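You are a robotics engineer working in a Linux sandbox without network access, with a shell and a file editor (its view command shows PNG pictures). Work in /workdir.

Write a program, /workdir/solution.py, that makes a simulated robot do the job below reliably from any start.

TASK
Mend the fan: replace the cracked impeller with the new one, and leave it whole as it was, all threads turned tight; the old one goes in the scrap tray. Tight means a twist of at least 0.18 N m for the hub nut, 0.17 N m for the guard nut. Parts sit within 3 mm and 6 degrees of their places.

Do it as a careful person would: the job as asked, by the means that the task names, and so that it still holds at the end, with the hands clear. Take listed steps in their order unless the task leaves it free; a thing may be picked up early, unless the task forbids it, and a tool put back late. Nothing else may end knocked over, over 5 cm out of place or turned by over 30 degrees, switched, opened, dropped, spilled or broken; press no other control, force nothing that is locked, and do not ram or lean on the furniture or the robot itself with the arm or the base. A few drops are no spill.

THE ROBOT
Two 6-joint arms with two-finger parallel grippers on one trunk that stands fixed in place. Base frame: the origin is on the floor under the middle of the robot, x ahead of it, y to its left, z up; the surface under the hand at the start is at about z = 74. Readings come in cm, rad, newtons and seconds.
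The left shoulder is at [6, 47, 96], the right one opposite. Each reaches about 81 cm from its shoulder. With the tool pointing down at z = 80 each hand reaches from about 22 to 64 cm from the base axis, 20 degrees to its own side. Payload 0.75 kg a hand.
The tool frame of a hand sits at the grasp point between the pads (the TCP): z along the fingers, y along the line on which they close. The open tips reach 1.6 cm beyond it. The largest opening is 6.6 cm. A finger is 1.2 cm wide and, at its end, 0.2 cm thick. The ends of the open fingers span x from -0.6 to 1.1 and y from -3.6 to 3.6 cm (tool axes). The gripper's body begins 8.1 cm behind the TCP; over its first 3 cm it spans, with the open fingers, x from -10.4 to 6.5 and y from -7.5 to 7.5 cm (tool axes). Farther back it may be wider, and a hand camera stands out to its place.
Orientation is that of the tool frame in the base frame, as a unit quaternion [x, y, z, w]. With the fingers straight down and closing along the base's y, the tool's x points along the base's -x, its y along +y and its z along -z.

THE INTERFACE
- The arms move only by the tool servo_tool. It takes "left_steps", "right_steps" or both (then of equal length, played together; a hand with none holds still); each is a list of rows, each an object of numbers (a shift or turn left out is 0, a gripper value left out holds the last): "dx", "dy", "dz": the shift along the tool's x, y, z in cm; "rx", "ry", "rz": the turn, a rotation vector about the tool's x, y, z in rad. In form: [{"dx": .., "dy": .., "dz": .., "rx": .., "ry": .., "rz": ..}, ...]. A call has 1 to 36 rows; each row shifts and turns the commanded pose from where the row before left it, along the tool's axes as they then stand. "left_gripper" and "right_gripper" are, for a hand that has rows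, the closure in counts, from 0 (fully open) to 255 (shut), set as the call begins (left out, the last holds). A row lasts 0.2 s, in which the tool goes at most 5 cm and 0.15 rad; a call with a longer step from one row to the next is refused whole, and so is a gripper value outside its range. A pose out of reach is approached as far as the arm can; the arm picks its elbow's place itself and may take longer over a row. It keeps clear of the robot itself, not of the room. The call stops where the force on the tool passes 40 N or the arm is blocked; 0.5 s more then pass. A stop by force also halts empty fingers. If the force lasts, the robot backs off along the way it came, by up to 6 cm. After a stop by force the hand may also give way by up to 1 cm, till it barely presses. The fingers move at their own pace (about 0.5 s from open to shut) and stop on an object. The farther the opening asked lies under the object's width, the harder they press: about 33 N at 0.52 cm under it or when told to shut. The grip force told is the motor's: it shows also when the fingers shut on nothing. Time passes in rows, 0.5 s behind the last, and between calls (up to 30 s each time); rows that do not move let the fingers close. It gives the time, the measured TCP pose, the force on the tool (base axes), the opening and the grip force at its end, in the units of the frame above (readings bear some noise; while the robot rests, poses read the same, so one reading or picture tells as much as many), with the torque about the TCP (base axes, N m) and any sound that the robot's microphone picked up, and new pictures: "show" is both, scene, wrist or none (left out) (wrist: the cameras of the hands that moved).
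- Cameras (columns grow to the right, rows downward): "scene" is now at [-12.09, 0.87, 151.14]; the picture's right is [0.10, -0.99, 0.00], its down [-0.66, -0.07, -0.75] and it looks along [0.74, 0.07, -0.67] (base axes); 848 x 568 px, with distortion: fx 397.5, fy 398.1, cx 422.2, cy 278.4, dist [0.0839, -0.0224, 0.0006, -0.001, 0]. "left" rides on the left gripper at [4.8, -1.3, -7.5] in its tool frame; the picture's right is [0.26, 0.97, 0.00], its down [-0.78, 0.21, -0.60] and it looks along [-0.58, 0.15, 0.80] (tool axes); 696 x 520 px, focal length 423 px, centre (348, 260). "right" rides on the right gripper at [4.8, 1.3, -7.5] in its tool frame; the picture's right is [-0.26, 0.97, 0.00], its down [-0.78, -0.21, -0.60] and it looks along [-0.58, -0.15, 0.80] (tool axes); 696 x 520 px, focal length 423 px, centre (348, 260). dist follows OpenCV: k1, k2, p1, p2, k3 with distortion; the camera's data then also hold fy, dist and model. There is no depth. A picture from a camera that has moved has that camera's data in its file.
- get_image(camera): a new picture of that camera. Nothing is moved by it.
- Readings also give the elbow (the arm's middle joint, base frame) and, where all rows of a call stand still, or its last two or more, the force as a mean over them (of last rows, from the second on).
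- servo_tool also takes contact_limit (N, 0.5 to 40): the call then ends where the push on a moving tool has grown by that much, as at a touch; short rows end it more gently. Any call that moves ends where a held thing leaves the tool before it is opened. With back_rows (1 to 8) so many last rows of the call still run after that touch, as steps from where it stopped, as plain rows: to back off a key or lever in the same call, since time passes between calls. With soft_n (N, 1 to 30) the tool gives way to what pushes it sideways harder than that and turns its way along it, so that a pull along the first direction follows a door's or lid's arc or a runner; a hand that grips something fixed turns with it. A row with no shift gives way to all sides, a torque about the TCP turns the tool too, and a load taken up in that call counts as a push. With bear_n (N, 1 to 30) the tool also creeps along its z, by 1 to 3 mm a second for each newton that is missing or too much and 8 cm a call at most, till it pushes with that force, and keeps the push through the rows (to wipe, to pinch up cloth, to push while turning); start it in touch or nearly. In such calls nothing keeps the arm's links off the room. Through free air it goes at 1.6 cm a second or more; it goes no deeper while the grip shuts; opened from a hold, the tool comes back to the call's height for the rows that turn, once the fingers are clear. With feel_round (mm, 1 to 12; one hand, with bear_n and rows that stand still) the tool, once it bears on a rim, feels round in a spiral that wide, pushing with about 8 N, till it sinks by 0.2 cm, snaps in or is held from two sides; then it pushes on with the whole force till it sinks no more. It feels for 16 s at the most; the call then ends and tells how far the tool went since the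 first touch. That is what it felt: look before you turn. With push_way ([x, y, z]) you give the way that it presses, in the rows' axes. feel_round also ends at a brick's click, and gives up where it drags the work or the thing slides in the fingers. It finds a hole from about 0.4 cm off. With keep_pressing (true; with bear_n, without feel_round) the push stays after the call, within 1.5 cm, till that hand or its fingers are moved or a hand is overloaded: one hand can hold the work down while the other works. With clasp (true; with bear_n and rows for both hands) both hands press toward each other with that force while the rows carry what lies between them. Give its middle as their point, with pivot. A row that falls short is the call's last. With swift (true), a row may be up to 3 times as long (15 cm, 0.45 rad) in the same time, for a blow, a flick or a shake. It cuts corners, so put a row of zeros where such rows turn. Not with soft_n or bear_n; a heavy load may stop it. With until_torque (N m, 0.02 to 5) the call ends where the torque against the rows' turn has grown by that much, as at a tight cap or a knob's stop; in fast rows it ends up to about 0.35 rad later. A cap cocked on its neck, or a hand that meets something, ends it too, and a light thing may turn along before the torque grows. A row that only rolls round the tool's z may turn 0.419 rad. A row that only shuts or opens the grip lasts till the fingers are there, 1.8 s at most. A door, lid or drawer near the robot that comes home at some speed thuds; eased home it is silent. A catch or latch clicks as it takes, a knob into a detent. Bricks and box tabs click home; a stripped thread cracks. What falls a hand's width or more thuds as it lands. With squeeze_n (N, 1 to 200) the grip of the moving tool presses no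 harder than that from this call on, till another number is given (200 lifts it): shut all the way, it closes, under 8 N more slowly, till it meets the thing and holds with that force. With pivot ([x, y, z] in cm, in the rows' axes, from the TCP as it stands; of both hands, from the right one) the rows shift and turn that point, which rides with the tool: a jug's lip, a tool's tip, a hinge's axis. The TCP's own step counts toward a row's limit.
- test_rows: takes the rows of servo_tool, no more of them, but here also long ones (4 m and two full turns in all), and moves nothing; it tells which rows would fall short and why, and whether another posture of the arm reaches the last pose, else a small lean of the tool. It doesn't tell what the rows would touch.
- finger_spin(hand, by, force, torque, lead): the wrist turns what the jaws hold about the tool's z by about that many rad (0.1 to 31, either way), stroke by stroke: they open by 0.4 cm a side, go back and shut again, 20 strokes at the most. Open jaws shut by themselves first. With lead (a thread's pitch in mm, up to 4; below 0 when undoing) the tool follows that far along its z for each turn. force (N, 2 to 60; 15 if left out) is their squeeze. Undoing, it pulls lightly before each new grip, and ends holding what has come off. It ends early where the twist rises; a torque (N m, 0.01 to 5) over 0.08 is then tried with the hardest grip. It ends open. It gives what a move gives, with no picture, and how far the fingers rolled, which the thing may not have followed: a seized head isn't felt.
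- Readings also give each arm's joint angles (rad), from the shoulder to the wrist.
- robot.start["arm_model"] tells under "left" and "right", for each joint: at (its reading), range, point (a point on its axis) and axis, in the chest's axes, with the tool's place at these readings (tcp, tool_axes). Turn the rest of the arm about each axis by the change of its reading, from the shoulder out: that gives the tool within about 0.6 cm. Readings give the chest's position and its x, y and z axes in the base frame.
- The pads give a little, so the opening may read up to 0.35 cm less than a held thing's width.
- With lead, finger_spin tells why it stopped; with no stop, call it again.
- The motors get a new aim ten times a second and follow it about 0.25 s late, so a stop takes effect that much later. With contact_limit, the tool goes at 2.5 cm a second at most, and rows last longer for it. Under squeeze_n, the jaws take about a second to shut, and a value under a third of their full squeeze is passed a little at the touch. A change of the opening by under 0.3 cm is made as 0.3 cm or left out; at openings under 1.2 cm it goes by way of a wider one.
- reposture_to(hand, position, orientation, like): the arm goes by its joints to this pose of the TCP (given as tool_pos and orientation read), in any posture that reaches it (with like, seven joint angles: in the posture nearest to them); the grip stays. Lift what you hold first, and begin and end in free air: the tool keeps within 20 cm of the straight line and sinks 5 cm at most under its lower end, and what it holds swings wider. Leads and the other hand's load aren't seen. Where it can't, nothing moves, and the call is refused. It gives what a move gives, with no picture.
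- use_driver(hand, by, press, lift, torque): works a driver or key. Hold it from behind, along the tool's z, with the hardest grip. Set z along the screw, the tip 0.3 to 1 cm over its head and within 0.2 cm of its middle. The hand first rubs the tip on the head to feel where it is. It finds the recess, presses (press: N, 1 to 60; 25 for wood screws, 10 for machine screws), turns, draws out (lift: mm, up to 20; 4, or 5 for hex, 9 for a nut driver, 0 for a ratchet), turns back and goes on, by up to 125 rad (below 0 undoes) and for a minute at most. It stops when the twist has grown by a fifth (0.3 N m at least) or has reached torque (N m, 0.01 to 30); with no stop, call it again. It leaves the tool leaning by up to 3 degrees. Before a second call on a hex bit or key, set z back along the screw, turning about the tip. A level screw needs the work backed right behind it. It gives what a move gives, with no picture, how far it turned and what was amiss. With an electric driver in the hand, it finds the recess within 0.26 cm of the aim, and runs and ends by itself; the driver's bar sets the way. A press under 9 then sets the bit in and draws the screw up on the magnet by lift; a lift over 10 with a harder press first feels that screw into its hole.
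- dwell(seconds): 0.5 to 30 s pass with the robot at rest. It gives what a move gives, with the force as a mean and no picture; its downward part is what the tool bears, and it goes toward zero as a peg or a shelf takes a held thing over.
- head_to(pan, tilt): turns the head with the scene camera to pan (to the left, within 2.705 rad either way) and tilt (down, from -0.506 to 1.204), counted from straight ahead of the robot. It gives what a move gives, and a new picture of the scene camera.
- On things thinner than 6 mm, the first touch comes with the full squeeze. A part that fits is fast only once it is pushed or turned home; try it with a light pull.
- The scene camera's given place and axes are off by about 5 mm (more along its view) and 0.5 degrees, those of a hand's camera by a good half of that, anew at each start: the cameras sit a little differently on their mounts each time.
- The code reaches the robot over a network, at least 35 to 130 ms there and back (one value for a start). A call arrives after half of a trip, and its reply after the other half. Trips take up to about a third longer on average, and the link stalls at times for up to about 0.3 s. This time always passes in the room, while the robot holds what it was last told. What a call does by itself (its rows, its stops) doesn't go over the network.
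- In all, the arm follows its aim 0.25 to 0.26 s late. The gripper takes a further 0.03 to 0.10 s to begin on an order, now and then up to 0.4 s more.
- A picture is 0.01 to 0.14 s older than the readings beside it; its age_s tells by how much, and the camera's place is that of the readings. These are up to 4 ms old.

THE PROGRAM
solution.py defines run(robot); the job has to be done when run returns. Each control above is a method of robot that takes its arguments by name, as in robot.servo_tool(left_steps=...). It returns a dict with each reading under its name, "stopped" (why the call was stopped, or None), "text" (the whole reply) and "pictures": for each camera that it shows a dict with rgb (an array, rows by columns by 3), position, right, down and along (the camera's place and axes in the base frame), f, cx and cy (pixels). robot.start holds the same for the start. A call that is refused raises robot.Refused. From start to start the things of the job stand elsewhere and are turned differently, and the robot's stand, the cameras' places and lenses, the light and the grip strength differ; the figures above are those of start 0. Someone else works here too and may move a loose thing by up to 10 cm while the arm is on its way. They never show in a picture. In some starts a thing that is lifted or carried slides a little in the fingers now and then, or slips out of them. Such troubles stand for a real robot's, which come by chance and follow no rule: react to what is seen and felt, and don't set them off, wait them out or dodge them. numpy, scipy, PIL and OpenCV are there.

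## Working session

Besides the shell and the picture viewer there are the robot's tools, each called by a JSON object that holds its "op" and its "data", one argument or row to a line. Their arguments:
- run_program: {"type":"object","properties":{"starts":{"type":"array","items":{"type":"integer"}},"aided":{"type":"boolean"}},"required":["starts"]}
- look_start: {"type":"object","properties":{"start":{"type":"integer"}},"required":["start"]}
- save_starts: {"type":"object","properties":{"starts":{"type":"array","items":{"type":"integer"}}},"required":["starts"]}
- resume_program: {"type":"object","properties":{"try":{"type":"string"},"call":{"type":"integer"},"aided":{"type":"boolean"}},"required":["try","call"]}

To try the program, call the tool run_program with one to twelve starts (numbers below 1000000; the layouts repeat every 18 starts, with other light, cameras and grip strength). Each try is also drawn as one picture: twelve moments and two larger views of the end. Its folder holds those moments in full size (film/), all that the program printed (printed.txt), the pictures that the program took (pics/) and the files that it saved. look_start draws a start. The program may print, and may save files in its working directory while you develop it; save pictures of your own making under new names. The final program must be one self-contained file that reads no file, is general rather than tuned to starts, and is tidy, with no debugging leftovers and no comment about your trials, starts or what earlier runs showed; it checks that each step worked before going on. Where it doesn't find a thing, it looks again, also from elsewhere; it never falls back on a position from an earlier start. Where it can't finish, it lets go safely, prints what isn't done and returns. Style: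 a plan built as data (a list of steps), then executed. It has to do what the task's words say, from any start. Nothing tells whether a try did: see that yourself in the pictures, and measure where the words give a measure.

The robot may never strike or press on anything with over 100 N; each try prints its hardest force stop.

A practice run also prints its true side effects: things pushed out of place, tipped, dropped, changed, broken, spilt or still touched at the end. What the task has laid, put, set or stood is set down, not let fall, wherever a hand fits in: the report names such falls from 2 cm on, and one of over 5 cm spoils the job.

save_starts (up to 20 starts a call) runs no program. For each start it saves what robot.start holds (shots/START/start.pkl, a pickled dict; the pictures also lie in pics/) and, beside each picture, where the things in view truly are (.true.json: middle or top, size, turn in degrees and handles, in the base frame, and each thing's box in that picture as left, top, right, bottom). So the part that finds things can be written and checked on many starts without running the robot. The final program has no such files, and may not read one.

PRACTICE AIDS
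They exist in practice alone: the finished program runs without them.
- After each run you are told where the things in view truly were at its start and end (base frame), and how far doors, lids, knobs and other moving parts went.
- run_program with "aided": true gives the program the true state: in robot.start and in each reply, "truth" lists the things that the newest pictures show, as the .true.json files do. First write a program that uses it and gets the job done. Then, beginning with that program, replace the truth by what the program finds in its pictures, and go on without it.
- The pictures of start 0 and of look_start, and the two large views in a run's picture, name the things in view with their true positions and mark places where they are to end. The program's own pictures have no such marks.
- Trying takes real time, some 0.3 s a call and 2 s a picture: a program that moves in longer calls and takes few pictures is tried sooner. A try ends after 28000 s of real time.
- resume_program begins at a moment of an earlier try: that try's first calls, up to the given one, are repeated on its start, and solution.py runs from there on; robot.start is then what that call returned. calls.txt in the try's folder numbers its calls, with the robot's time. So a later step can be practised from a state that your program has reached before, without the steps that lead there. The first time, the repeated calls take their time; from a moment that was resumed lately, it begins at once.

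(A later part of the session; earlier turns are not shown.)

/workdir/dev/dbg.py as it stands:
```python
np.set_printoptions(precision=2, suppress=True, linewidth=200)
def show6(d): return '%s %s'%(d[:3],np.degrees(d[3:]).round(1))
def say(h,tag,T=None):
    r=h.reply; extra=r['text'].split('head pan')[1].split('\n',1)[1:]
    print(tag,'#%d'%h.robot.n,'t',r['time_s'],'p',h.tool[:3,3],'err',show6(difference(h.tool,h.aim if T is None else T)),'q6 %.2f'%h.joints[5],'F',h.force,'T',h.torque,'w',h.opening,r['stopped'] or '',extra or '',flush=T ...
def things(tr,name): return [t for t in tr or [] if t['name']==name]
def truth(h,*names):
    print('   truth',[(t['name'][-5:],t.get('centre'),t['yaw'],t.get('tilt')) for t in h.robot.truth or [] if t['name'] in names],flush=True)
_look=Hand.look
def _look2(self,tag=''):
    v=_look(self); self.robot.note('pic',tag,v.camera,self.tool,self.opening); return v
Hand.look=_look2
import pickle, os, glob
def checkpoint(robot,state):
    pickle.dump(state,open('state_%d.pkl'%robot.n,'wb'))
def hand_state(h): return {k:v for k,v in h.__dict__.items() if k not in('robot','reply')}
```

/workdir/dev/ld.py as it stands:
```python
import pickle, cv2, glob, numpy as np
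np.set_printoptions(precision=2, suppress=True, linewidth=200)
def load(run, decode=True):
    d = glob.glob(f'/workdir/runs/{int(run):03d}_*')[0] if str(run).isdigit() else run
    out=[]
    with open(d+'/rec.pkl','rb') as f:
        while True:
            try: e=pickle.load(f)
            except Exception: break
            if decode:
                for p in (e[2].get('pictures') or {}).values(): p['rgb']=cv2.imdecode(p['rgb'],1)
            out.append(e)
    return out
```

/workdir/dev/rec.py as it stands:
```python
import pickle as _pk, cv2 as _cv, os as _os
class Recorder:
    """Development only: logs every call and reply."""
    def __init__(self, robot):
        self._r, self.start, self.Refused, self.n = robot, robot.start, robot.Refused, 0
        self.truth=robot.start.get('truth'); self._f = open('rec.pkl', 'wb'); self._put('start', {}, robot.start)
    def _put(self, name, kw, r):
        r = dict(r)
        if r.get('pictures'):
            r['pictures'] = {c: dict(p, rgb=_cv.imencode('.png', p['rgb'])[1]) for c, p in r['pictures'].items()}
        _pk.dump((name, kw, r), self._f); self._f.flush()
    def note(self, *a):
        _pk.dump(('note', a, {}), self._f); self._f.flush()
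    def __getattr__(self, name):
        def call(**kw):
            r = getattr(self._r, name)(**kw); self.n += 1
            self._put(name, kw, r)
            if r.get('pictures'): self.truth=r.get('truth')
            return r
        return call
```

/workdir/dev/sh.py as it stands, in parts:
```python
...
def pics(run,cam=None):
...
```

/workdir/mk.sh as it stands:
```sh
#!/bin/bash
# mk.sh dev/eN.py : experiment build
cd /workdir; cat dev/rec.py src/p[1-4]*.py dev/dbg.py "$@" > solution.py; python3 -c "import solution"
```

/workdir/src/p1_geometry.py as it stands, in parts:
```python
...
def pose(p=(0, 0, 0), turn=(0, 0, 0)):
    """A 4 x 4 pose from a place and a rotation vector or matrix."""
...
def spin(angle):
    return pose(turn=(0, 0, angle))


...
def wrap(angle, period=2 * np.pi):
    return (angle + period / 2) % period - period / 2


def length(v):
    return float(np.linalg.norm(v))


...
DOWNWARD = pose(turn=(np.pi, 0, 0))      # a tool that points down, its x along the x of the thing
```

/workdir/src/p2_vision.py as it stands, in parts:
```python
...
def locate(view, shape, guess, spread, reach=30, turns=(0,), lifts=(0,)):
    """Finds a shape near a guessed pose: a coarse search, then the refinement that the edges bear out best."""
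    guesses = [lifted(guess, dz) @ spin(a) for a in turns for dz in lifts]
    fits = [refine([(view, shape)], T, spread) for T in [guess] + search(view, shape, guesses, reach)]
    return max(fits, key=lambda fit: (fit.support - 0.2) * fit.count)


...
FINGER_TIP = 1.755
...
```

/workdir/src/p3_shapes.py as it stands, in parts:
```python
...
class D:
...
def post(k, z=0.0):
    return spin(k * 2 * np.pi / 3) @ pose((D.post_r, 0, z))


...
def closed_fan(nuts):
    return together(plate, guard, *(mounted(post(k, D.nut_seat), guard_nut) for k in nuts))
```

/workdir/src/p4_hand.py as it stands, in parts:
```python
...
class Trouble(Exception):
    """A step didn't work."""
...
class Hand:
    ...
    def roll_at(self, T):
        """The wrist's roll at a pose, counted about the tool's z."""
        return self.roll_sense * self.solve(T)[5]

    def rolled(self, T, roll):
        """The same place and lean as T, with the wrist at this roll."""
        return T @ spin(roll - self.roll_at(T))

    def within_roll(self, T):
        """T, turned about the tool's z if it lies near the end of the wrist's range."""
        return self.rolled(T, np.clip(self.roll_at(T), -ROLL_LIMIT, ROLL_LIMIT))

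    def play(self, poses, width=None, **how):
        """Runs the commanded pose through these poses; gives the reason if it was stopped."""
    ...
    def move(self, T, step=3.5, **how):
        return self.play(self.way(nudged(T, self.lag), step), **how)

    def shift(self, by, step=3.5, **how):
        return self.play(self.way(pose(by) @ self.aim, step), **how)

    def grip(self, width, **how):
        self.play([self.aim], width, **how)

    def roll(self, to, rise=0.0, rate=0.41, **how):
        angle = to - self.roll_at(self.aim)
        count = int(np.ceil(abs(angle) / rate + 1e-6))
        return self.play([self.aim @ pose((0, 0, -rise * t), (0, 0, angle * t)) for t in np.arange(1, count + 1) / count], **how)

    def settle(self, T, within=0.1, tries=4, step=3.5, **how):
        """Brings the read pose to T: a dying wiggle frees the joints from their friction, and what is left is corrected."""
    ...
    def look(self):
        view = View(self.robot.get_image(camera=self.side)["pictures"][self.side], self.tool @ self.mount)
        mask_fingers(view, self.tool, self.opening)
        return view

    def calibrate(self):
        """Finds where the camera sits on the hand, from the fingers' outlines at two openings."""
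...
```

```bash
cd /workdir; python3 - <<'E'
import sys; sys.path.insert(0,'dev')
from sh import *
P=pics('010_start1','left')
print([(i,p['n'],p['tag']) for i,p in enumerate(P)])
E
cat runs/010_start1/printed.txt | cut -c1-220 | head -80
```

```text
can read True /workdir/runs/010_start1
cal [-0.19 -0.15 -0.4 ] [-0.1  0.1  0.3] 0.9947514957287346
fan 0.8952880178261065
settle #10 t 14.5 p [34.72 28.46 90.35] err [-0.02 -0.09 -0.07] [ 0.3  0.3 -0.2] q6 -0.16 F [ 0.7 -0.9 -0.7] T [-0.03 -0.05  0.01] w 4.52  
fan 0.841364961356151 [-0.36 -0.29  0.12] [-0.1 -0.2 -0.4]
settle #13 t 20.7 p [34.46 28.28 88.8 ] err [ 0.07 -0.01 -0.04] [-0.2 -0.1  0. ] q6 -0.16 F [-0.5 -0.7 -0.6] T [0.02 0.08 0.03] w 3.24  
fan 0.7763541396991437 [-0.02 -0.04 -0.  ] [-0.3 -0.   0.2]
settle #15 t 23.9 p [34.43 28.3  87.72] err [0.03 0.03 0.08] [0.1 0.1 0.1] q6 -0.15 F [0.9 0.  0. ] T [-0.01  0.06  0.  ] w 3.24  
  nut 0.83 [0.24 0.05 0.01] off [ 0.38 -0.17  0.07]
resettle #18 t 29.1 p [34.24 28.33 87.68] err [ 0.05 -0.07  0.04] [-0.3 -0.1  0.1] q6 -2.88 F [ 0.2  0.8 -1. ] T [-0.01 -0.01  0.  ] w 3.24  
turn0 dz 0.07 #20 t 33.6 p [34.26 28.38 87.74] err [ 0.04  0.03 -0.02] [ 0.3  0.1 -0.8] q6 2.87 F [-0.5  0.3  0.2] T [ 0.14 -0.17 -0.07] w 2.26  
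  nut 0.80 [0.23 0.08 0.08] off [ 0.17 -0.11  0.14]
resettle #26 t 47.3 p [34.2  28.29 87.68] err [ 0.02 -0.08  0.04] [-0.2 -0.   0.1] q6 -2.88 F [-1.   1.1  1. ] T [ 0.01  0.02 -0.02] w 3.2  
turn1 dz 0.08 #28 t 51.8 p [34.24 28.34 87.76] err [-0.01 -0.    0.12] [ 0.1  0.2 -1.2] q6 2.86 F [-1.6  1.1  3. ] T [ 0.14 -0.11 -0.09] w 2.3  
  nut 0.89 [0.25 0.09 0.18] off [ 0.18 -0.08  0.12]
resettle #33 t 62.5 p [34.1  28.45 87.61] err [-0.05  0.08 -0.03] [-0.   0.1 -0. ] q6 -2.88 F [-0.7 -0.2  0. ] T [-0.03  0.01  0.04] w 3.2  
turn2 dz 0.12 #35 t 67.1 p [34.1  28.51 87.73] err [0.01 0.05 0.07] [ 0.2  0.3 -1. ] q6 2.86 F [-0.7  0.3  2. ] T [ 0.08 -0.04 -0.05] w 2.3  
  nut 0.84 [0.27 0.05 0.29] off [ 0.02 -0.    0.08]
turn3 dz 0.08 #40 t 76.4 p [34.17 28.4  87.8 ] err [ 0.08 -0.06  0.14] [ 0.  -0.  -1.2] q6 2.86 F [ 0.2 -0.8  1.8] T [ 0.19  0.05 -0.06] w 2.3  
  nut 0.82 [0.26 0.07 0.38] off [-0.06  0.06  0.07]
turn4 dz 0.08 #45 t 85.7 p [34.11 28.55 87.9 ] err [ 0.02  0.09 -0.03] [ 0.1  0.2 -1. ] q6 2.86 F [ 0.3 -0.1  2.3] T [ 0.2  -0.17 -0.06] w 2.3  
   truth [('frame', [41.6, 22.0, 79.7], -71.0, 0), ('d nut', [51.0, 25.2, 85.7], -71.0, 0), ('d nut', [34.2, 28.6, 86.1], -5.0, 0), ('d nut', [39.7, 12.3, 85.7], -71.0, 0)]
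  nut 0.82 [0.28 0.07 0.46] off [0.01 0.1  0.12]
turn5 dz 0.12 #51 t 95.2 p [34.14 28.49 88.03] err [ 0.06  0.03 -0.15] [ 0.1  0.2 -1. ] q6 2.86 F [ 1.6 -1.  -0.7] T [ 0.15 -0.27 -0.06] w 2.3  
   truth [('frame', [41.6, 22.0, 79.7], -72.0, 0), ('d nut', [51.0, 25.2, 85.7], -72.0, 0), ('d nut', [34.2, 28.6, 86.2], -36.0, 0), ('d nut', [39.7, 12.3, 85.7], -72.0, 0)]
  nut 0.83 [0.31 0.07 0.52] off [-0.09  0.09  0.17]
turn6 dz 0.09 #57 t 104.5 p [34.08 28.57 88.12] err [ 0.    0.11 -0.28] [ 0.3  0.5 -0.8] q6 2.86 F [ 0.8 -0.6 -1.1] T [-0.01 -0.04 -0.04] w 2.3  
   truth [('frame', [41.6, 22.0, 79.7], -72.0, 0), ('d nut', [51.0, 25.2, 85.7], -71.0, 0), ('d nut', [34.2, 28.6, 86.3], -66.0, 0), ('d nut', [39.6, 12.3, 85.7], -71.0, 0)]
  nut 0.76 [0.35 0.08 0.62] off [0.04 0.01 0.21]
resettle #63 t 115.3 p [34.06 28.36 87.94] err [-0.03 -0.09 -0.02] [-0.1  0.1 -0.2] q6 -2.88 F [ 0.7 -0.6 -1.5] T [ 0.02 -0.03 -0.02] w 3.12  
turn7 dz 0.05 #65 t 119.9 p [34.1  28.5  87.98] err [ 0.03  0.1  -0.19] [ 0.   0.2 -0.6] q6 2.86 F [ 1.  -1.3  0.6] T [ 0.02 -0.04 -0.03] w 2.34  
   truth [('frame', [41.6, 22.0, 79.7], -71.0, 0), ('d nut', [51.0, 25.2, 85.7], -71.0, 0), ('d nut', [34.2, 28.6, 86.4], -97.0, 0), ('d nut', [39.6, 12.3, 85.7], -71.0, 0)]
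  nut 0.81 [0.35 0.12 0.61] off [0.   0.07 0.06]
turn8 dz 0.23 #71 t 129.6 p [34.13 28.49 88.24] err [ 0.07  0.09 -0.34] [ 0.2  0.3 -0.9] q6 2.86 F [ 0.3 -0.7 -0.9] T [ 0.02 -0.04 -0.08] w 2.3  
   truth [('frame', [41.6, 22.0, 79.7], -71.0, 0), ('d nut', [51.0, 25.2, 85.7], -71.0, 0), ('d nut', [34.2, 28.6, 86.5], -128.0, 0), ('d nut', [39.6, 12.3, 85.7], -71.0, 0)]
  nut 0.80 [0.37 0.11 0.61] off [ 0.05 -0.01  0.32]
resettle #79 t 146.8 p [33.91 28.6  88.03] err [-0.14  0.16  0.08] [0.2 0.2 0.2] q6 -2.88 F [-0.7  0.5 -0.4] T [0.03 0.   0.03] w 3.12  
turn9 dz 0.18 #81 t 151.6 p [33.92 28.44 88.19] err [-0.08 -0.08 -0.2 ] [ 0.1  0.5 -0.7] q6 2.87 F [0.6 0.5 0.1] T [-0.05  0.03 -0.02] w 2.34  
   truth [('frame', [41.6, 22.0, 79.7], -71.0, 0), ('d nut', [51.0, 25.2, 85.7], -71.0, 0), ('d nut', [34.1, 28.4, 86.5], -159.0, 0), ('d nut', [39.6, 12.3, 85.7], -71.0, 0)]
  nut 0.83 [0.32 0.02 0.65] off [-0.08 -0.01  0.22]
resettle #87 t 162.3 p [34.16 28.45 87.95] err [ 0.02 -0.02 -0.04] [ 0.1 -0.   0.2] q6 -2.88 F [0.3 0.4 0.5] T [0.   0.   0.01] w 3.12  
turn10 dz 0.06 #89 t 166.9 p [34.13 28.49 88.05] err [-0.03 -0.09 -0.33] [-0.1  0.3 -1.2] q6 2.85 F [ 0.2 -1.1  0.4] T [-0.02 -0.02 -0.04] w 2.3  
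   truth [('frame', [41.6, 22.0, 79.7], -71.0, 0), ('d nut', [51.0, 25.2, 85.7], -71.0, 0), ('d nut', [34.2, 28.6, 86.4], -149.0, 0), ('d nut', [39.6, 12.3, 85.7], -71.0, 0)]
   truth [('frame', [41.6, 22.0, 79.7], -71.0, 0), ('d nut', [51.0, 25.2, 85.7], -71.0, 0), ('d nut', [34.2, 28.6, 86.3], -149.0, 0), ('d nut', [39.6, 12.3, 85.7], -71.0, 0)]
over #96 t 174.3 p [49.18 42.06 80.03] err [ 0.18 -0.07  0.48] [-0.3 -0.2  0.2] q6 2.59 F [ 0.3 -0.1  0.2] T [0.02 0.06 0.01] w 3.12  
touch #98 t 178.8 p [49.18 42.   75.58] err [0. 0. 0.] [0. 0. 0.] q6 2.59 F [0.2 0.9 3.9] T [ 0.09 -0.06  0.  ] w 3.12 stopped in row 18 (left hand): the force on the tool changed by as much as was asked; the commanded p
   truth [('guard', [42.6, 22.4, 86.3], -71.0, 0), ('d nut', [51.0, 25.2, 85.7], -71.0, 0), ('d nut', [34.2, 28.6, 86.3], -149.0, 0), ('d nut', [39.6, 12.3, 85.7], -71.0, 0)]
settle #106 t 191.7 p [39.26 11.73 90.43] err [-0.01 -0.11 -0.18] [-0.   0.  -0.1] q6 2.16 F [-0.8  0.6 -0.3] T [-0.01 -0.06 -0.01] w 4.6  
fan 0.7674050123690385 [ 0.35  0.38 -0.13] [-0.2 -0.   0.2]
settle #108 t 194.9 p [39.53 12.24 88.86] err [-0.12  0.01  0.09] [-0.  -0.1  0. ] q6 2.15 F [-1.6  1.8 -0.9] T [-0.04 -0.03 -0.04] w 3.24  
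fan 0.7673534213635496 [-0.06  0.02  0.03] [ 0.1  0.  -0.1]
settle #110 t 198.1 p [39.64 12.25 87.64] err [ 0.03 -0.    0.04] [ 0.   0.1 -0.2] q6 2.15 F [-0.8  0.3 -0.2] T [0.01 0.   0.01] w 3.24  
  nut 0.74 [ 0.14 -0.1   0.07] off [0.27 0.09 0.03]
resettle #114 t 207.4 p [39.54 12.18 87.65] err [0.06 0.04 0.05] [0.1 0.  0.3] q6 -2.88 F [-0.6  1.3  0. ] T [-0.06 -0.03  0.03] w 3.24  
turn0 dz 0.12 #116 t 211.9 p [39.56 12.03 87.75] err [-0.14  0.18 -0.23] [ 0.9 -0.  -2.1] q6 2.85 F [1.  0.2 1.1] T [-0.02 -0.04 -0.55] w 2.26  
  nut 0.78 [ 0.15 -0.08  0.06] off [ 0.06 -0.23  0.17]
resettle #123 t 228.7 p [39.48 12.17 87.7 ] err [-0.02  0.04  0.1 ] [-0.   0.3  0.3] q6 -2.88 F [ 0.1  0.6 -0.2] T [0.01 0.03 0.  ] w 3.2  
turn1 dz 0.08 #125 t 233.3 p [39.59 12.02 87.78] err [-0.12  0.1  -0.14] [ 0.7 -0.1 -2.1] q6 2.85 F [1.8 0.5 1.4] T [-0.04  0.   -0.59] w 2.26  
  nut 0.76 [ 0.16 -0.12  0.06] off [ 0.1  -0.12  0.18]
resettle #129 t 241.0 p [39.48 12.13 87.55] err [ 0.02  0.   -0.05] [-0.  -0.1  0. ] q6 -2.88 F [-0.5  0.3 -1. ] T [-0.02 -0.06 -0.02] w 3.2  
turn2 dz 0.27 #131 t 245.5 p [39.6  11.94 87.82] err [-0.08  0.06  0.  ] [ 0.7 -0.2 -2. ] q6 2.85 F [ 2.8 -0.8  2.9] T [ 0.07  0.   -0.42] w 2.26  
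  nut 0.75 [ 0.17 -0.12  0.05] off [ 0.06 -0.17  0.15]
resettle #136 t 256.2 p [39.39 12.05 87.62] err [-0.07 -0.07  0.02] [-0.  -0.1 -0.1] q6 -2.88 F [-0.7  0.2 -0.1] T [-0.03 -0.02  0.02] w 3.16  
turn3 dz 0.37 #138 t 261.5 p [38.95 10.83 88.  ] err [0. 0. 0.] [0. 0. 0.] q6 2.87 F [ 0.8 -0.6 -0.2] T [0.   0.02 0.02] w 0.0 stopped in row 15 (left hand): the held thing left the tool; the commanded pose is now the me
  nut 0.20 [0.48 0.14 0.2 ] off [-1.74 -1.29  0.21]
resettle #145 t 278.2 p [40.03 12.18 87.54] err [ 0.39  0.43 -0.06] [ 0.2 -0.1  0.5] q6 -2.88 F [ 0.8 -0.4  4.7] T [0.13 0.01 0.03] w 3.2  
turn4 dz 0.08 #147 t 282.8 p [39.52 12.17 87.55] err [-0.27  0.03 -0.18] [ 0.4  0.1 -1.3] q6 2.86 F [-0.5 -0.5  0.8] T [ 0.01 -0.04 -0.04] w 0.0  
   truth [('frame', [42.5, 21.2, 79.7], -65.0, 0), ('d nut', [51.4, 25.4, 85.7], -64.0, 0), ('d nut', [34.4, 26.8, 86.3], -144.0, 0), ('d nut', [41.6, 11.3, 85.7], -53.0, 0)]
  nut 0.12 [0.32 0.04 0.29] off [0.23 0.4  0.32]
resettle #155 t 299.5 p [39.53 11.99 87.54] err [-0.05  0.06 -0.06] [ 0.1 -0.1  0.1] q6 -2.88 F [-1.   0.2  0.5] T [0.03 0.   0.  ] w 3.2  
turn5 dz 0.17 #157 t 304.1 p [39.44 12.13 87.71] err [-0.07  0.18 -0.3 ] [ 0.6  0.3 -0.8] q6 2.87 F [-0.4  0.9 -0.5] T [-0.02 -0.03 -0.03] w 0.0  
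   truth [('frame', [46.6, 17.9, 79.7], -96.0, 0), ('d nut', [56.4, 16.9, 85.7], -94.0, 0), ('d nut', [42.5, 26.9, 86.3], -175.0, 0), ('d nut', [40.8, 9.9, 85.7], -84.0, 0)]
  nut 0.12 [0.37 0.09 0.4 ] off [-0.02  0.38  0.25]
resettle #165 t 320.8 p [39.56 11.77 87.82] err [-0.05 -0.1   0.12] [ 0.   0.1 -0.2] q6 -2.88 F [ 0.2 -0.3  0.1] T [ 0.    0.08 -0.01] w 3.2  
turn6 dz 0.02 #167 t 325.4 p [39.48 11.8  87.83] err [-0.22  0.02 -0.56] [ 0.5  0.4 -1.1] q6 2.86 F [ 0.9 -0.3 -0.7] T [-0.01  0.02 -0.01] w 0.0  
   truth [('frame', [46.6, 17.9, 79.7], -96.0, 0), ('d nut', [56.4, 16.9, 85.7], -94.0, 0), ('d nut', [42.5, 26.9, 86.3], -175.0, 0), ('d nut', [40.8, 9.9, 85.7], -86.0, 0)]
  nut 0.17 [0.26 0.22 0.4 ] off [0.77 0.86 0.49]
resettle #175 t 342.1 p [40.56 12.69 88.15] err [0.8  0.74 0.45] [ 0.2 -0.6  0.8] q6 -2.88 F [-1.9 18.7 19. ] T [ 0.43 -0.08  0.08] w 3.12  
turn7 dz -0.47 #177 t 346.7 p [37.63  9.8  86.98] err [0.07 0.19 0.1 ] [ 0.2 -0.  -0.7] q6 2.87 F [-1.   1.4  0.1] T [ 0.04 -0.02 -0.04] w 0.0  
   truth [('frame', [46.5, 17.9, 79.7], -95.0, 0), ('d nut', [56.4, 16.9, 85.7], -94.0, 0), ('d nut', [42.4, 26.8, 86.3], -175.0, 0), ('d nut', [40.8, 9.8, 85.7], -81.0, 0)]Traceback (most recent call last):
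  File "<stdin>", line 3, in <module>
  File "/workdir/dev/sh.py", line 5, in pics
    E=load(run); out=[]; n=0
  File "/workdir/dev/ld.py", line 6, in load
    with open(d+'/rec.pkl','rb') as f:
         ~~~~^^^^^^^^^^^^^^^^^^^
FileNotFoundError: [Errno 2] No such file or directory: '010_start1/rec.pkl'
```

```bash
cd /workdir; python3 - <<'E'
import sys; sys.path.insert(0,'dev')
from sh import *
for r in ('runs/009_start1','runs/010_start1','runs/008_start1','runs/006_start1'):
    P=pics(r,'left')
    print(r,[(i,p['n'],p['tag']) for i,p in enumerate(P)])
E
```

```text
runs/009_start1 [(0, 4, ''), (1, 6, ''), (2, 8, 'top'), (3, 10, 'nut'), (4, 13, 'nut'), (5, 15, 'nut'), (6, 23, 'turn'), (7, 28, 'turn'), (8, 33, 'turn'), (9, 38, 'turn'), (10, 43, 'turn'), (11, 45, 'pull'), (12, 51, 'turn'), (13, 53, 'pull'), (14, 59, 'turn'), (15, 61, 'pull'), (16, 63, 'lift'), (17, 65, 'lift')]
runs/010_start1 [(0, 4, ''), (1, 6, ''), (2, 8, 'top'), (3, 11, 'nut'), (4, 14, 'nut'), (5, 17, 'open'), (6, 23, 'open'), (7, 31, 'open'), (8, 38, 'open'), (9, 43, 'open'), (10, 46, 'turn'), (11, 49, 'open'), (12, 52, 'turn'), (13, 55, 'open'), (14, 58, 'turn'), (15, 61, 'open'), (16, 66, 'turn'), (17, 69, 'open'), (18, 72, 'turn'), (19, 75, 'open'), (20, 82, 'turn'), (21, 85, 'open'), (22, 90, 'turn'), (23, 93, 'lift'), (24, 97, 'over'), (25, 99, 'touch'), (26, 102, 'put'), (27, 107, 'nut'), (28, 109, 'nut'), (29, 112, 'open'), (30, 119, 'open'), (31, 128, 'open'), (32, 134, 'open'), (33, 141, 'open'), (34, 148, 'turn'), (35, 151, 'open'), (36, 158, 'turn'), (37, 161, 'open'), (38, 168, 'turn'), (39, 171, 'open'), (40, 178, 'turn'), (41, 181, 'open'), (42, 187, 'turn'), (43, 190, 'open'), (44, 195, 'turn'), (45, 198, 'open'), (46, 205, 'turn'), (47, 208, 'lift'), (48, 212, 'over'), (49, 214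, 'touch'), (50, 217, 'put'), (51, 222, 'nut'), (52, 225, 'nut'), (53, 230, 'open'), (54, 237, 'open'), (55, 246, 'open'), (56, 255, 'open'), (57, 264, 'open'), (58, 271, 'turn'), (59, 274, 'open'), (60, 281, 'turn'), (61, 284, 'open'), (62, 291, 'turn'), (63, 294, 'open'), (64, 301, 'turn'), (65, 304, 'open'), (66, 311, 'turn'), (67, 314, 'open'), (68, 321, 'turn'), (69, 324, 'open'), (70, 331, 'turn'), (71, 334, 'lift'), (72, 338, 'over'), (73, 340, 'touch'), (74, 343, 'put'), (75, 346, 'knob'), (76, 350, 'knob'), (77, 354, 'held'), (78, 356, 'held'), (79, 360, 'over'), (80, 362, 'touch'), (81, 365, 'put'), (82, 370, 'frame'), (83, 373, 'frame'), (84, 376, 'frame'), (85, 379, 'frame'), (86, 382, 'frame'), (87, 385, 'frame'), (88, 388, 'frame'), (89, 391, 'frame'), (90, 394, 'frame'), (91, 397, 'post'), (92, 400, 'post'), (93, 404, 'post'), (94, 407, 'post'), (95, 411, 'post'), (96, 414, 'post')]
runs/008_start1 [(0, 3, 'top'), (1, 5, 'top'), (2, 7, 'top'), (3, 9, 'top'), (4, 11, 'top'), (5, 13, 'top'), (6, 15, 'top'), (7, 17, 'nut'), (8, 19, 'nut'), (9, 21, 'nut'), (10, 23, 'nut'), (11, 25, 'nut'), (12, 27, 'nut'), (13, 29, 'nut'), (14, 31, 'nut'), (15, 33, 'nut'), (16, 35, 'side'), (17, 37, 'side'), (18, 39, 'side'), (19, 41, 'side'), (20, 43, 'side'), (21, 45, 'side'), (22, 47, 'fingers 6.59'), (23, 49, 'fingers 4.99'), (24, 51, 'fingers 3.59'), (25, 53, 'fingers 2.42'), (26, 55, 'fingers 1.21'), (27, 57, 'fingers 0.00')]
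runs/006_start1 [(0, 3, 'nut'), (1, 5, 'nut'), (2, 12, 'nut'), (3, 14, 'nut'), (4, 16, 'spin'), (5, 18, 'spin'), (6, 20, 'spin'), (7, 22, 'lift'), (8, 24, 'lift')]
```

```bash
cd /workdir; python3 dev/sh.py runs/008_start1 16,17,18,19,20,21 -c 0,520,0,696 -s 0.75 -g 0.6; cp v/a.png v/b.png; python3 dev/sh.py runs/010_start1 4,5,22,28,29,21 -c 80,330,200,500 -s 2 -g 0.6
```

```text
(no output)
```

View /workdir/v/b.png

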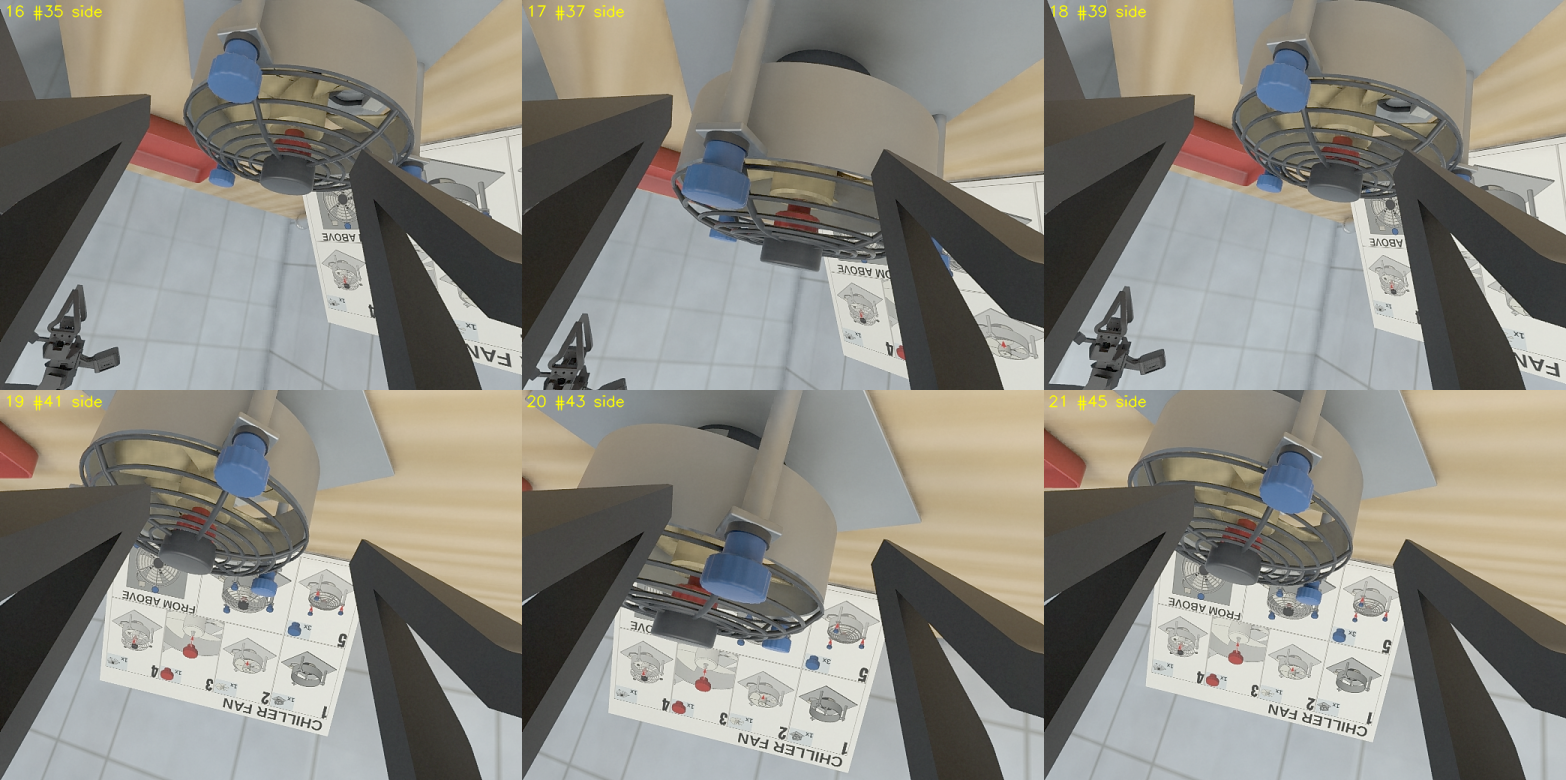

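View /workdir/v/a.png

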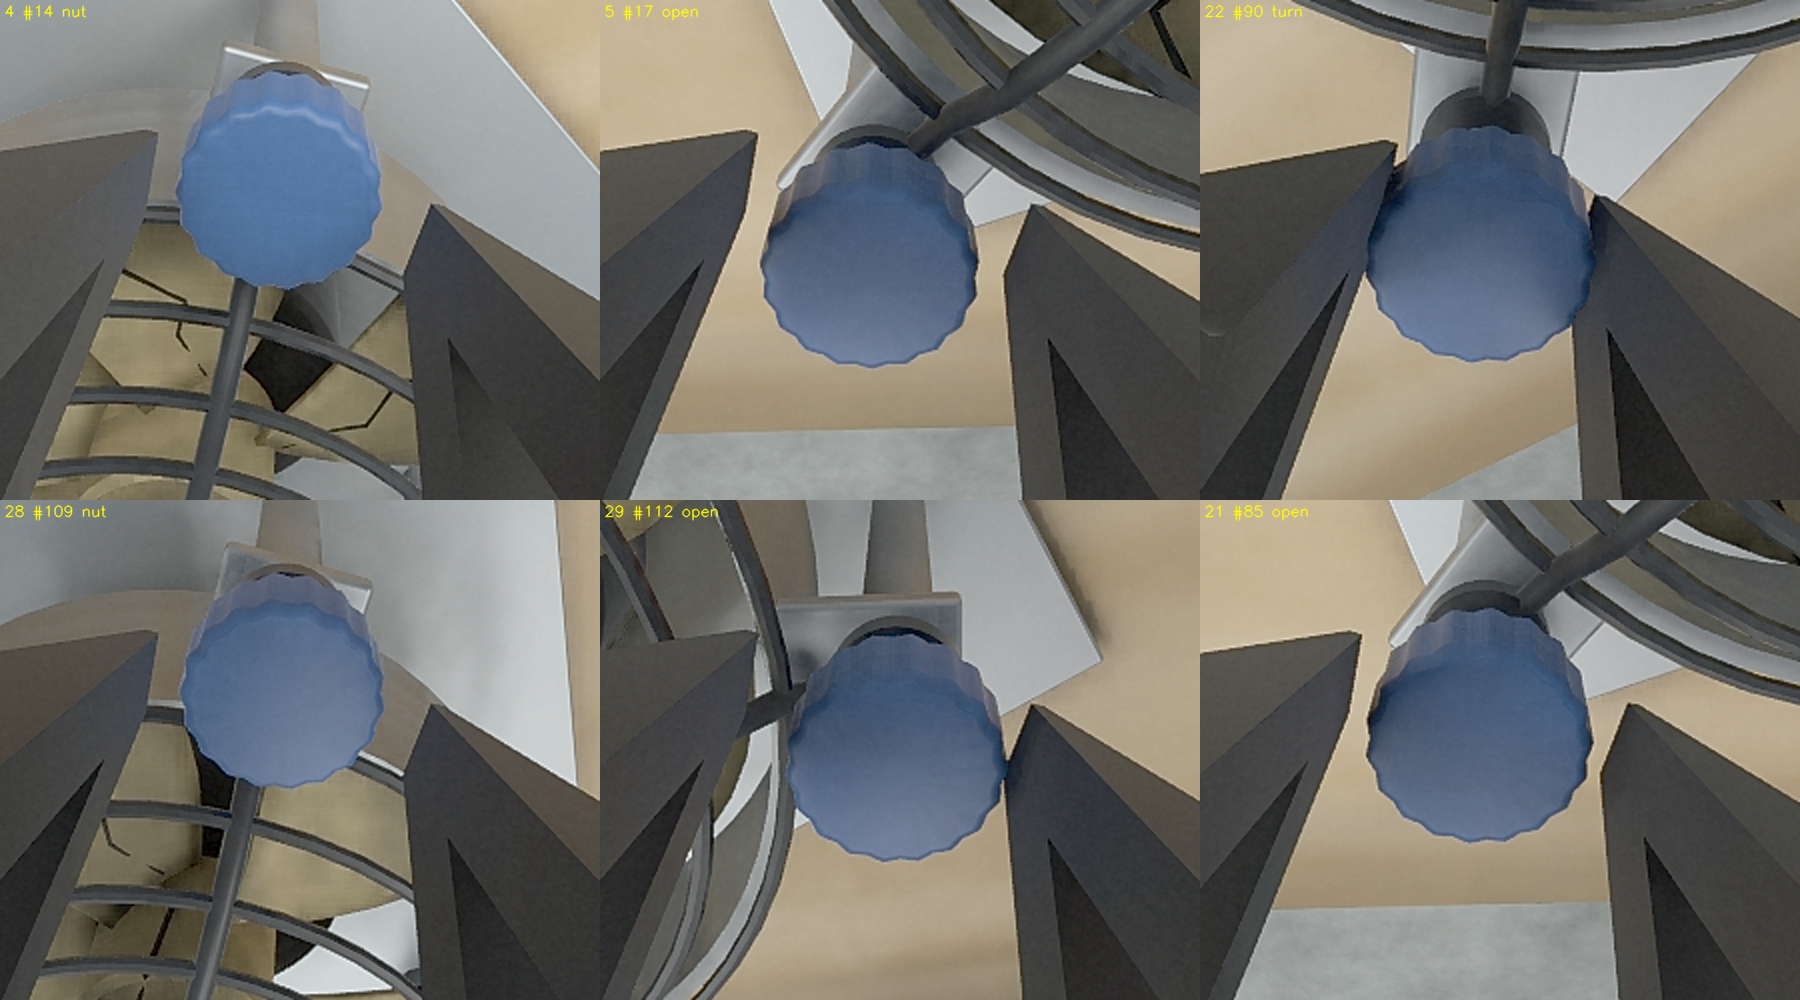

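```bash
cd /workdir; cat > dev/e13.py <<'E'
FANSP=(1,1,1,.06,.06,.1)
def run(robot):
    robot=Recorder(robot)
    L,R=Hand(robot,'left'),Hand(robot,'right')
    fr=things(robot.start['truth'],'fan frame')[0];fan=pose(np.r_[fr['centre'][:2],74],(0,0,np.radians(fr['yaw']+90)))
    R.move(pose((30,-40,105))@spin(np.pi)@DOWNWARD)
    L.move(L.rolled(pose((38,45,98))@DOWNWARD,0))
    f=L.calibrate()
    L.move(L.rolled(pose(fan[:3,3]+[0,0,28])@DOWNWARD,0),width=3.2)
    on=[0,1,2]
    f=locate(L.look('top'),closed_fan(on),fan,FANSP,60,(-.08,0,.08),(-1,0,1));fan=f.pose
    def angles():
        t=robot.truth;fr=things(t,'fan frame')[0];return [wrap(n['yaw']-fr['yaw'],360) for n in things(t,'guard nut')+things(t,'fan guard')]
    done=set()
    for rnd in range(3):
      for k in (1,2,0):
        if k in done: continue
        def at(z): return L.within_roll(fan@post(k,z+FINGER_TIP)@DOWNWARD)
        L.move(at(16),width=3.2)
        for z,tol in ((13.6,0.2),):
            T=at(z);L.settle(T,tol,2)
            f=locate(L.look('nut'),closed_fan(on),fan,FANSP,24);fan=f.pose
        nut=fan@post(k,D.nut_seat)
        L.settle(at(13.3),0.15,2)
        L.roll(np.clip(L.roll_at(L.aim),0.6,2.8))
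        for i in range(2):
            T=L.rolled(nut@pose((0,0,1.3+FINGER_TIP))@DOWNWARD,L.roll_at(L.aim));L.settle(T,0.15,tries=2)
            f=locate(L.look('open'),guard_nut,nut,(.3,.3,.3,.001,.001,.001),15)
            if f.support<0.5: raise Trouble('lost')
            d=length(f.pose[:3,3]-nut[:3,3]);nut=f.pose
            if d<0.15: break
        a0=angles();L.grip(0);tz=[]
        for i in range(2 if rnd==0 else 6):
            L.play([L.aim@spin(-0.1*j) for j in (1,2,3)]);tz.append(L.torque[2])
        L.look('after');a1=angles();print('RESULT',rnd,k,a0,'->',a1,tz,flush=True)
        if len(a1)==4 and a1[k]>25: done.add(k)
        L.grip(3.2);L.shift((0,0,4))
E
./mk.sh dev/e13.py
```

```text
(no output)
```

{"op": "run_program", "data": {
  "starts": [8,10,13],
  "aided": true
}}

```text
start 8: the program crashed; ended at 151 s after 86 calls; force stops 0; side effects: none; picture: runs/017_start8/film.png
truly, at the start (base frame, cm): fan frame middle [43.3, 16.9, 79.7], turned -136.0 degrees; new impeller middle [48.2, 54.4, 76.0], turned 114.0 degrees; fan guard middle [44.0, 16.1, 86.3], turned -136.0 degrees; hub nut middle [43.3, 16.9, 85.0], turned -136.0 degrees; guard nut middle [50.2, 9.8, 85.7], turned -136.0 degrees; guard nut middle [46.0, 26.4, 85.7], turned -136.0 degrees; guard nut middle [33.7, 14.4, 85.7], turned -136.0 degrees; cracked impeller middle [43.3, 16.9, 81.8], turned -136.0 degrees; fan scrap top [37.3, -16.5, 74.4], turned -103.0 degrees; scrap tray middle [37.3, -16.5, 75.7], turned -103.0 degrees; leaflet middle [71.2, 18.3, 87.3], turned -91.0 degrees
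truly, at the end (base frame, cm): fan frame middle [43.2, 16.9, 79.7], turned -136.0 degrees; new impeller middle [48.2, 54.4, 76.0], turned 114.0 degrees; fan guard middle [44.0, 16.1, 86.3], turned -136.0 degrees; hub nut middle [43.2, 16.9, 85.0], turned -136.0 degrees; guard nut middle [50.2, 9.8, 85.7], turned -128.0 degrees; guard nut middle [45.9, 26.4, 85.7], turned -100.0 degrees; guard nut middle [33.7, 14.4, 85.7], turned -125.0 degrees; cracked impeller middle [43.3, 16.9, 81.8], turned -136.0 degrees; fan scrap top [37.3, -16.5, 74.4], turned -103.0 degrees; leaflet middle [71.2, 18.3, 87.3], turned -91.0 degrees; scrap tray middle [37.3, -16.5, 75.7], turned -103.0 degrees
RESULT 0 1 [0.0, 0.0, 0.0, 0.0] -> [0.0, 32.0, 0.0, 0.0] [np.float64(-0.05), np.float64(-0.12)]
RESULT 0 2 [0.0, 32.0, 0.0, 0.0] -> [0.0, 34.0, 12.0, 0.0] [np.float64(-0.38), np.float64(-0.32)]
RESULT 0 0 [1.0, 35.0, 10.0, 0.0] -> [2.0, 35.0, 10.0, 0.0] [np.float64(-0.29), np.float64(-0.21)]
RESULT 1 2 [3.0, 35.0, 10.0, 0.0] -> [6.0, 35.0, 12.0, 0.0] [np.float64(-0.5), np.float64(-0.56), np.float64(-0.44), np.float64(-0.53), np.float64(-0.59), np.float64(-0.58)]
Traceback (most recent call last):
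  File "solution.py", line 548, in run
    if f.support<0.5: raise Trouble('lost')
                      ^^^^^^^^^^^^^^^^^^^^^
<run_path>.Trouble: lost

start 10: the program ran to its end; ended at 198 s after 115 calls; force stops 0; side effects: none; picture: runs/017_start10/film.png
truly, at the start (base frame, cm): fan frame middle [44.7, 23.4, 79.7], turned -74.0 degrees; new impeller middle [67.6, 50.6, 76.0], turned -39.0 degrees; fan guard middle [45.7, 23.7, 86.3], turned -74.0 degrees; hub nut middle [44.7, 23.4, 85.0], turned -74.0 degrees; guard nut middle [54.2, 26.1, 85.7], turned -74.0 degrees; guard nut middle [37.6, 30.3, 85.7], turned -74.0 degrees; guard nut middle [42.3, 13.8, 85.7], turned -74.0 degrees; cracked impeller middle [44.7, 23.4, 81.8], turned -74.0 degrees; fan scrap top [43.4, -19.7, 74.4], turned -112.0 degrees; scrap tray middle [43.4, -19.7, 75.7], turned -112.0 degrees
truly, at the end (base frame, cm): fan frame middle [44.6, 23.4, 79.7], turned -74.0 degrees; new impeller middle [67.6, 50.6, 76.0], turned -39.0 degrees; fan guard middle [45.7, 23.7, 86.3], turned -74.0 degrees; hub nut middle [44.6, 23.4, 85.0], turned -74.0 degrees; guard nut middle [54.2, 26.2, 85.7], turned 48.0 degrees; guard nut middle [37.5, 30.3, 85.7], turned -38.0 degrees; guard nut middle [42.3, 13.8, 85.7], turned -62.0 degrees; cracked impeller middle [44.7, 23.4, 81.8], turned -74.0 degrees; fan scrap top [43.4, -19.7, 74.4], turned -112.0 degrees; scrap tray middle [43.4, -19.7, 75.7], turned -112.0 degrees; leaflet middle [82.4, 5.2, 87.3], turned -82.0 degrees
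RESULT 0 1 [0.0, 0.0, 0.0, 0.0] -> [0.0, 33.0, 0.0, 0.0] [np.float64(-0.11), np.float64(-0.05)]
RESULT 0 2 [0.0, 33.0, 0.0, 0.0] -> [0.0, 34.0, 12.0, 0.0] [np.float64(-0.53), np.float64(-0.49)]
RESULT 0 0 [0.0, 34.0, 12.0, 0.0] -> [20.0, 34.0, 11.0, 0.0] [np.float64(-0.41), np.float64(-0.07)]
RESULT 1 2 [20.0, 34.0, 11.0, 0.0] -> [20.0, 35.0, 12.0, 0.0] [np.float64(-0.42), np.float64(-0.51), np.float64(-0.51), np.float64(-0.54), np.float64(-0.55), np.float64(-0.52)]
RESULT 1 0 [20.0, 35.0, 11.0, 0.0] -> [122.0, 35.0, 10.0, 0.0] [np.float64(-0.04), np.float64(-0.06), np.float64(-0.09), np.float64(-0.08), np.float64(-0.07), np.float64(-0.09)]
RESULT 2 2 [122.0, 35.0, 10.0, 0.0] -> [122.0, 36.0, 12.0, 0.0] [np.float64(-0.49), np.float64(-0.48), np.float64(-0.54), np.float64(-0.5), np.float64(-0.56), np.float64(-0.54)]

start 13: the program crashed; ended at 66 s after 40 calls; force stops 0; side effects: none; picture: runs/017_start13/film.png
truly, at the start (base frame, cm): fan frame middle [43.5, 16.4, 79.7], turned -126.0 degrees; new impeller middle [52.3, 42.8, 76.0], turned -81.0 degrees; fan guard middle [44.3, 15.7, 86.3], turned -126.0 degrees; hub nut middle [43.5, 16.4, 85.0], turned -126.0 degrees; guard nut middle [51.5, 10.5, 85.7], turned -126.0 degrees; guard nut middle [44.5, 26.2, 85.7], turned -126.0 degrees; guard nut middle [34.4, 12.4, 85.7], turned -126.0 degrees; cracked impeller middle [43.5, 16.4, 81.8], turned -126.0 degrees; fan scrap top [46.4, -18.1, 74.4], turned -81.0 degrees; scrap tray middle [46.4, -18.1, 75.7], turned -81.0 degrees
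truly, at the end (base frame, cm): fan frame middle [43.5, 16.4, 79.7], turned -126.0 degrees; new impeller middle [52.3, 42.8, 76.0], turned -81.0 degrees; fan guard middle [44.3, 15.7, 86.3], turned -126.0 degrees; hub nut middle [43.5, 16.4, 85.0], turned -126.0 degrees; guard nut middle [51.5, 10.5, 85.7], turned -126.0 degrees; guard nut middle [44.5, 26.2, 85.7], turned -92.0 degrees; guard nut middle [34.4, 12.4, 85.7], turned -114.0 degrees; cracked impeller middle [43.5, 16.4, 81.8], turned -126.0 degrees; fan scrap top [46.4, -18.1, 74.4], turned -81.0 degrees; scrap tray middle [46.4, -18.1, 75.7], turned -81.0 degrees; leaflet middle [75.4, 16.2, 87.3], turned -99.0 degrees
RESULT 0 1 [0.0, 0.0, 0.0, 0.0] -> [0.0, 33.0, 0.0, 0.0] [np.float64(-0.08), np.float64(-0.09)]
RESULT 0 2 [0.0, 33.0, 0.0, 0.0] -> [0.0, 34.0, 12.0, 0.0] [np.float64(-0.48), np.float64(-0.42)]
Traceback (most recent call last):
  File "solution.py", line 538, in run
    L.move(at(16),width=3.2)
           ~~^^^^
  File "solution.py", line 537, in at
    def at(z): return L.within_roll(fan@post(k,z+FINGER_TIP)@DOWNWARD)
                      ~~~~~~~~~~~~~^^^^^^^^^^^^^^^^^^^^^^^^^^^^^^^^^^^
  File "solution.py", line 428, in within_roll
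    return self.rolled(T, np.clip(self.roll_at(T), -ROLL_LIMIT, ROLL_LIMIT))
                                  ~~~~~~~~~~~~^^^
  File "solution.py", line 420, in roll_at
    return self.roll_sense * self.solve(T)[5]
                             ~~~~~~~~~~^^^
  File "solution.py", line 416, in solve
    raise Trouble("a place is out of the %s arm's reach" % self.side)
<run_path>.Trouble: a place is out of the left arm's reach
```

```bash
cd /workdir; python3 - <<'E'
import pickle,numpy as np
np.set_printoptions(precision=3,suppress=True,linewidth=200)
for s in (13,8):
    st=pickle.load(open(f'shots/{s}/start.pkl','rb'))
    m=st['arm_model']['left']
    print(st['chest position'],st['chest axes'])
for k,v in m.items(): print(k,np.array(v))
m=st['arm_model']['right']
for k,v in m.items(): print(k,np.array(v))
E
python3 dev/sh.py runs/017_start8 -t open -c 0,420,100,600 -s 0.7 -n 4
```

```text
[0.0, 0.0, 95.99] [[1.0, 0.0, 0.0], [0.0, 1.0, 0.0], [0.0, 0.0, 1.0]]
[0.02, -0.01, 96.0] [[1.0, 0.0004, 0.0], [-0.0004, 1.0, 0.0], [0.0, 0.0, 1.0]]
at [ 0.518 -0.067  0.     1.766  0.     1.462  0.515]
range [[-3.054  3.054]
 [-1.815  1.222]
 [ 0.     0.   ]
 [ 0.035  3.107]
 [-3.054  3.054]
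 [-1.833  2.199]
 [-3.054  3.054]]
point [[ 6.   47.   -4.81]
 [ 6.   47.    0.  ]
 [ 6.   47.    0.  ]
 [ 9.43 45.04 30.33]
 [26.66 35.22 27.76]
 [35.27 30.3  26.48]
 [35.09 30.4  16.01]]
axis [[ 0.     0.    -1.   ]
 [ 0.495  0.869  0.   ]
 [ 0.     0.     0.   ]
 [ 0.495  0.869  0.   ]
 [-0.862  0.491  0.128]
 [ 0.495  0.869 -0.   ]
 [ 0.017 -0.009  1.   ]]
slides [False False False False False False False]
tcp [34.94 30.49  6.51]
tool_axes [[-1.     0.003  0.016]
 [ 0.003  1.     0.009]
 [-0.016  0.009 -1.   ]]
at [0.982 0.646 0.    0.816 0.001 1.704 0.973]
range [[-3.054  3.054]
 [-1.815  1.222]
 [ 0.     0.   ]
 [ 0.035  3.107]
 [-3.054  3.054]
 [-1.833  2.199]
 [-3.054  3.054]]
point [[  6.   -47.    -4.8 ]
 [  6.   -47.     0.  ]
 [  6.   -47.     0.  ]
 [ 18.66 -28.02  20.37]
 [ 29.7  -11.48  22.53]
 [ 35.22  -3.21  23.62]
 [ 35.07  -3.42  13.14]]
axis [[ 0.     0.     1.   ]
 [-0.832  0.555  0.   ]
 [ 0.     0.     0.   ]
 [-0.832  0.555  0.   ]
 [ 0.552  0.827  0.108]
 [-0.832  0.555  0.001]
 [-0.015 -0.02  -1.   ]]
slides [False False False False False False False]
tcp [34.93 -3.61  3.65]
tool_axes [[-1.    -0.009  0.014]
 [-0.009  1.    -0.02 ]
 [-0.014 -0.02  -1.   ]]
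```

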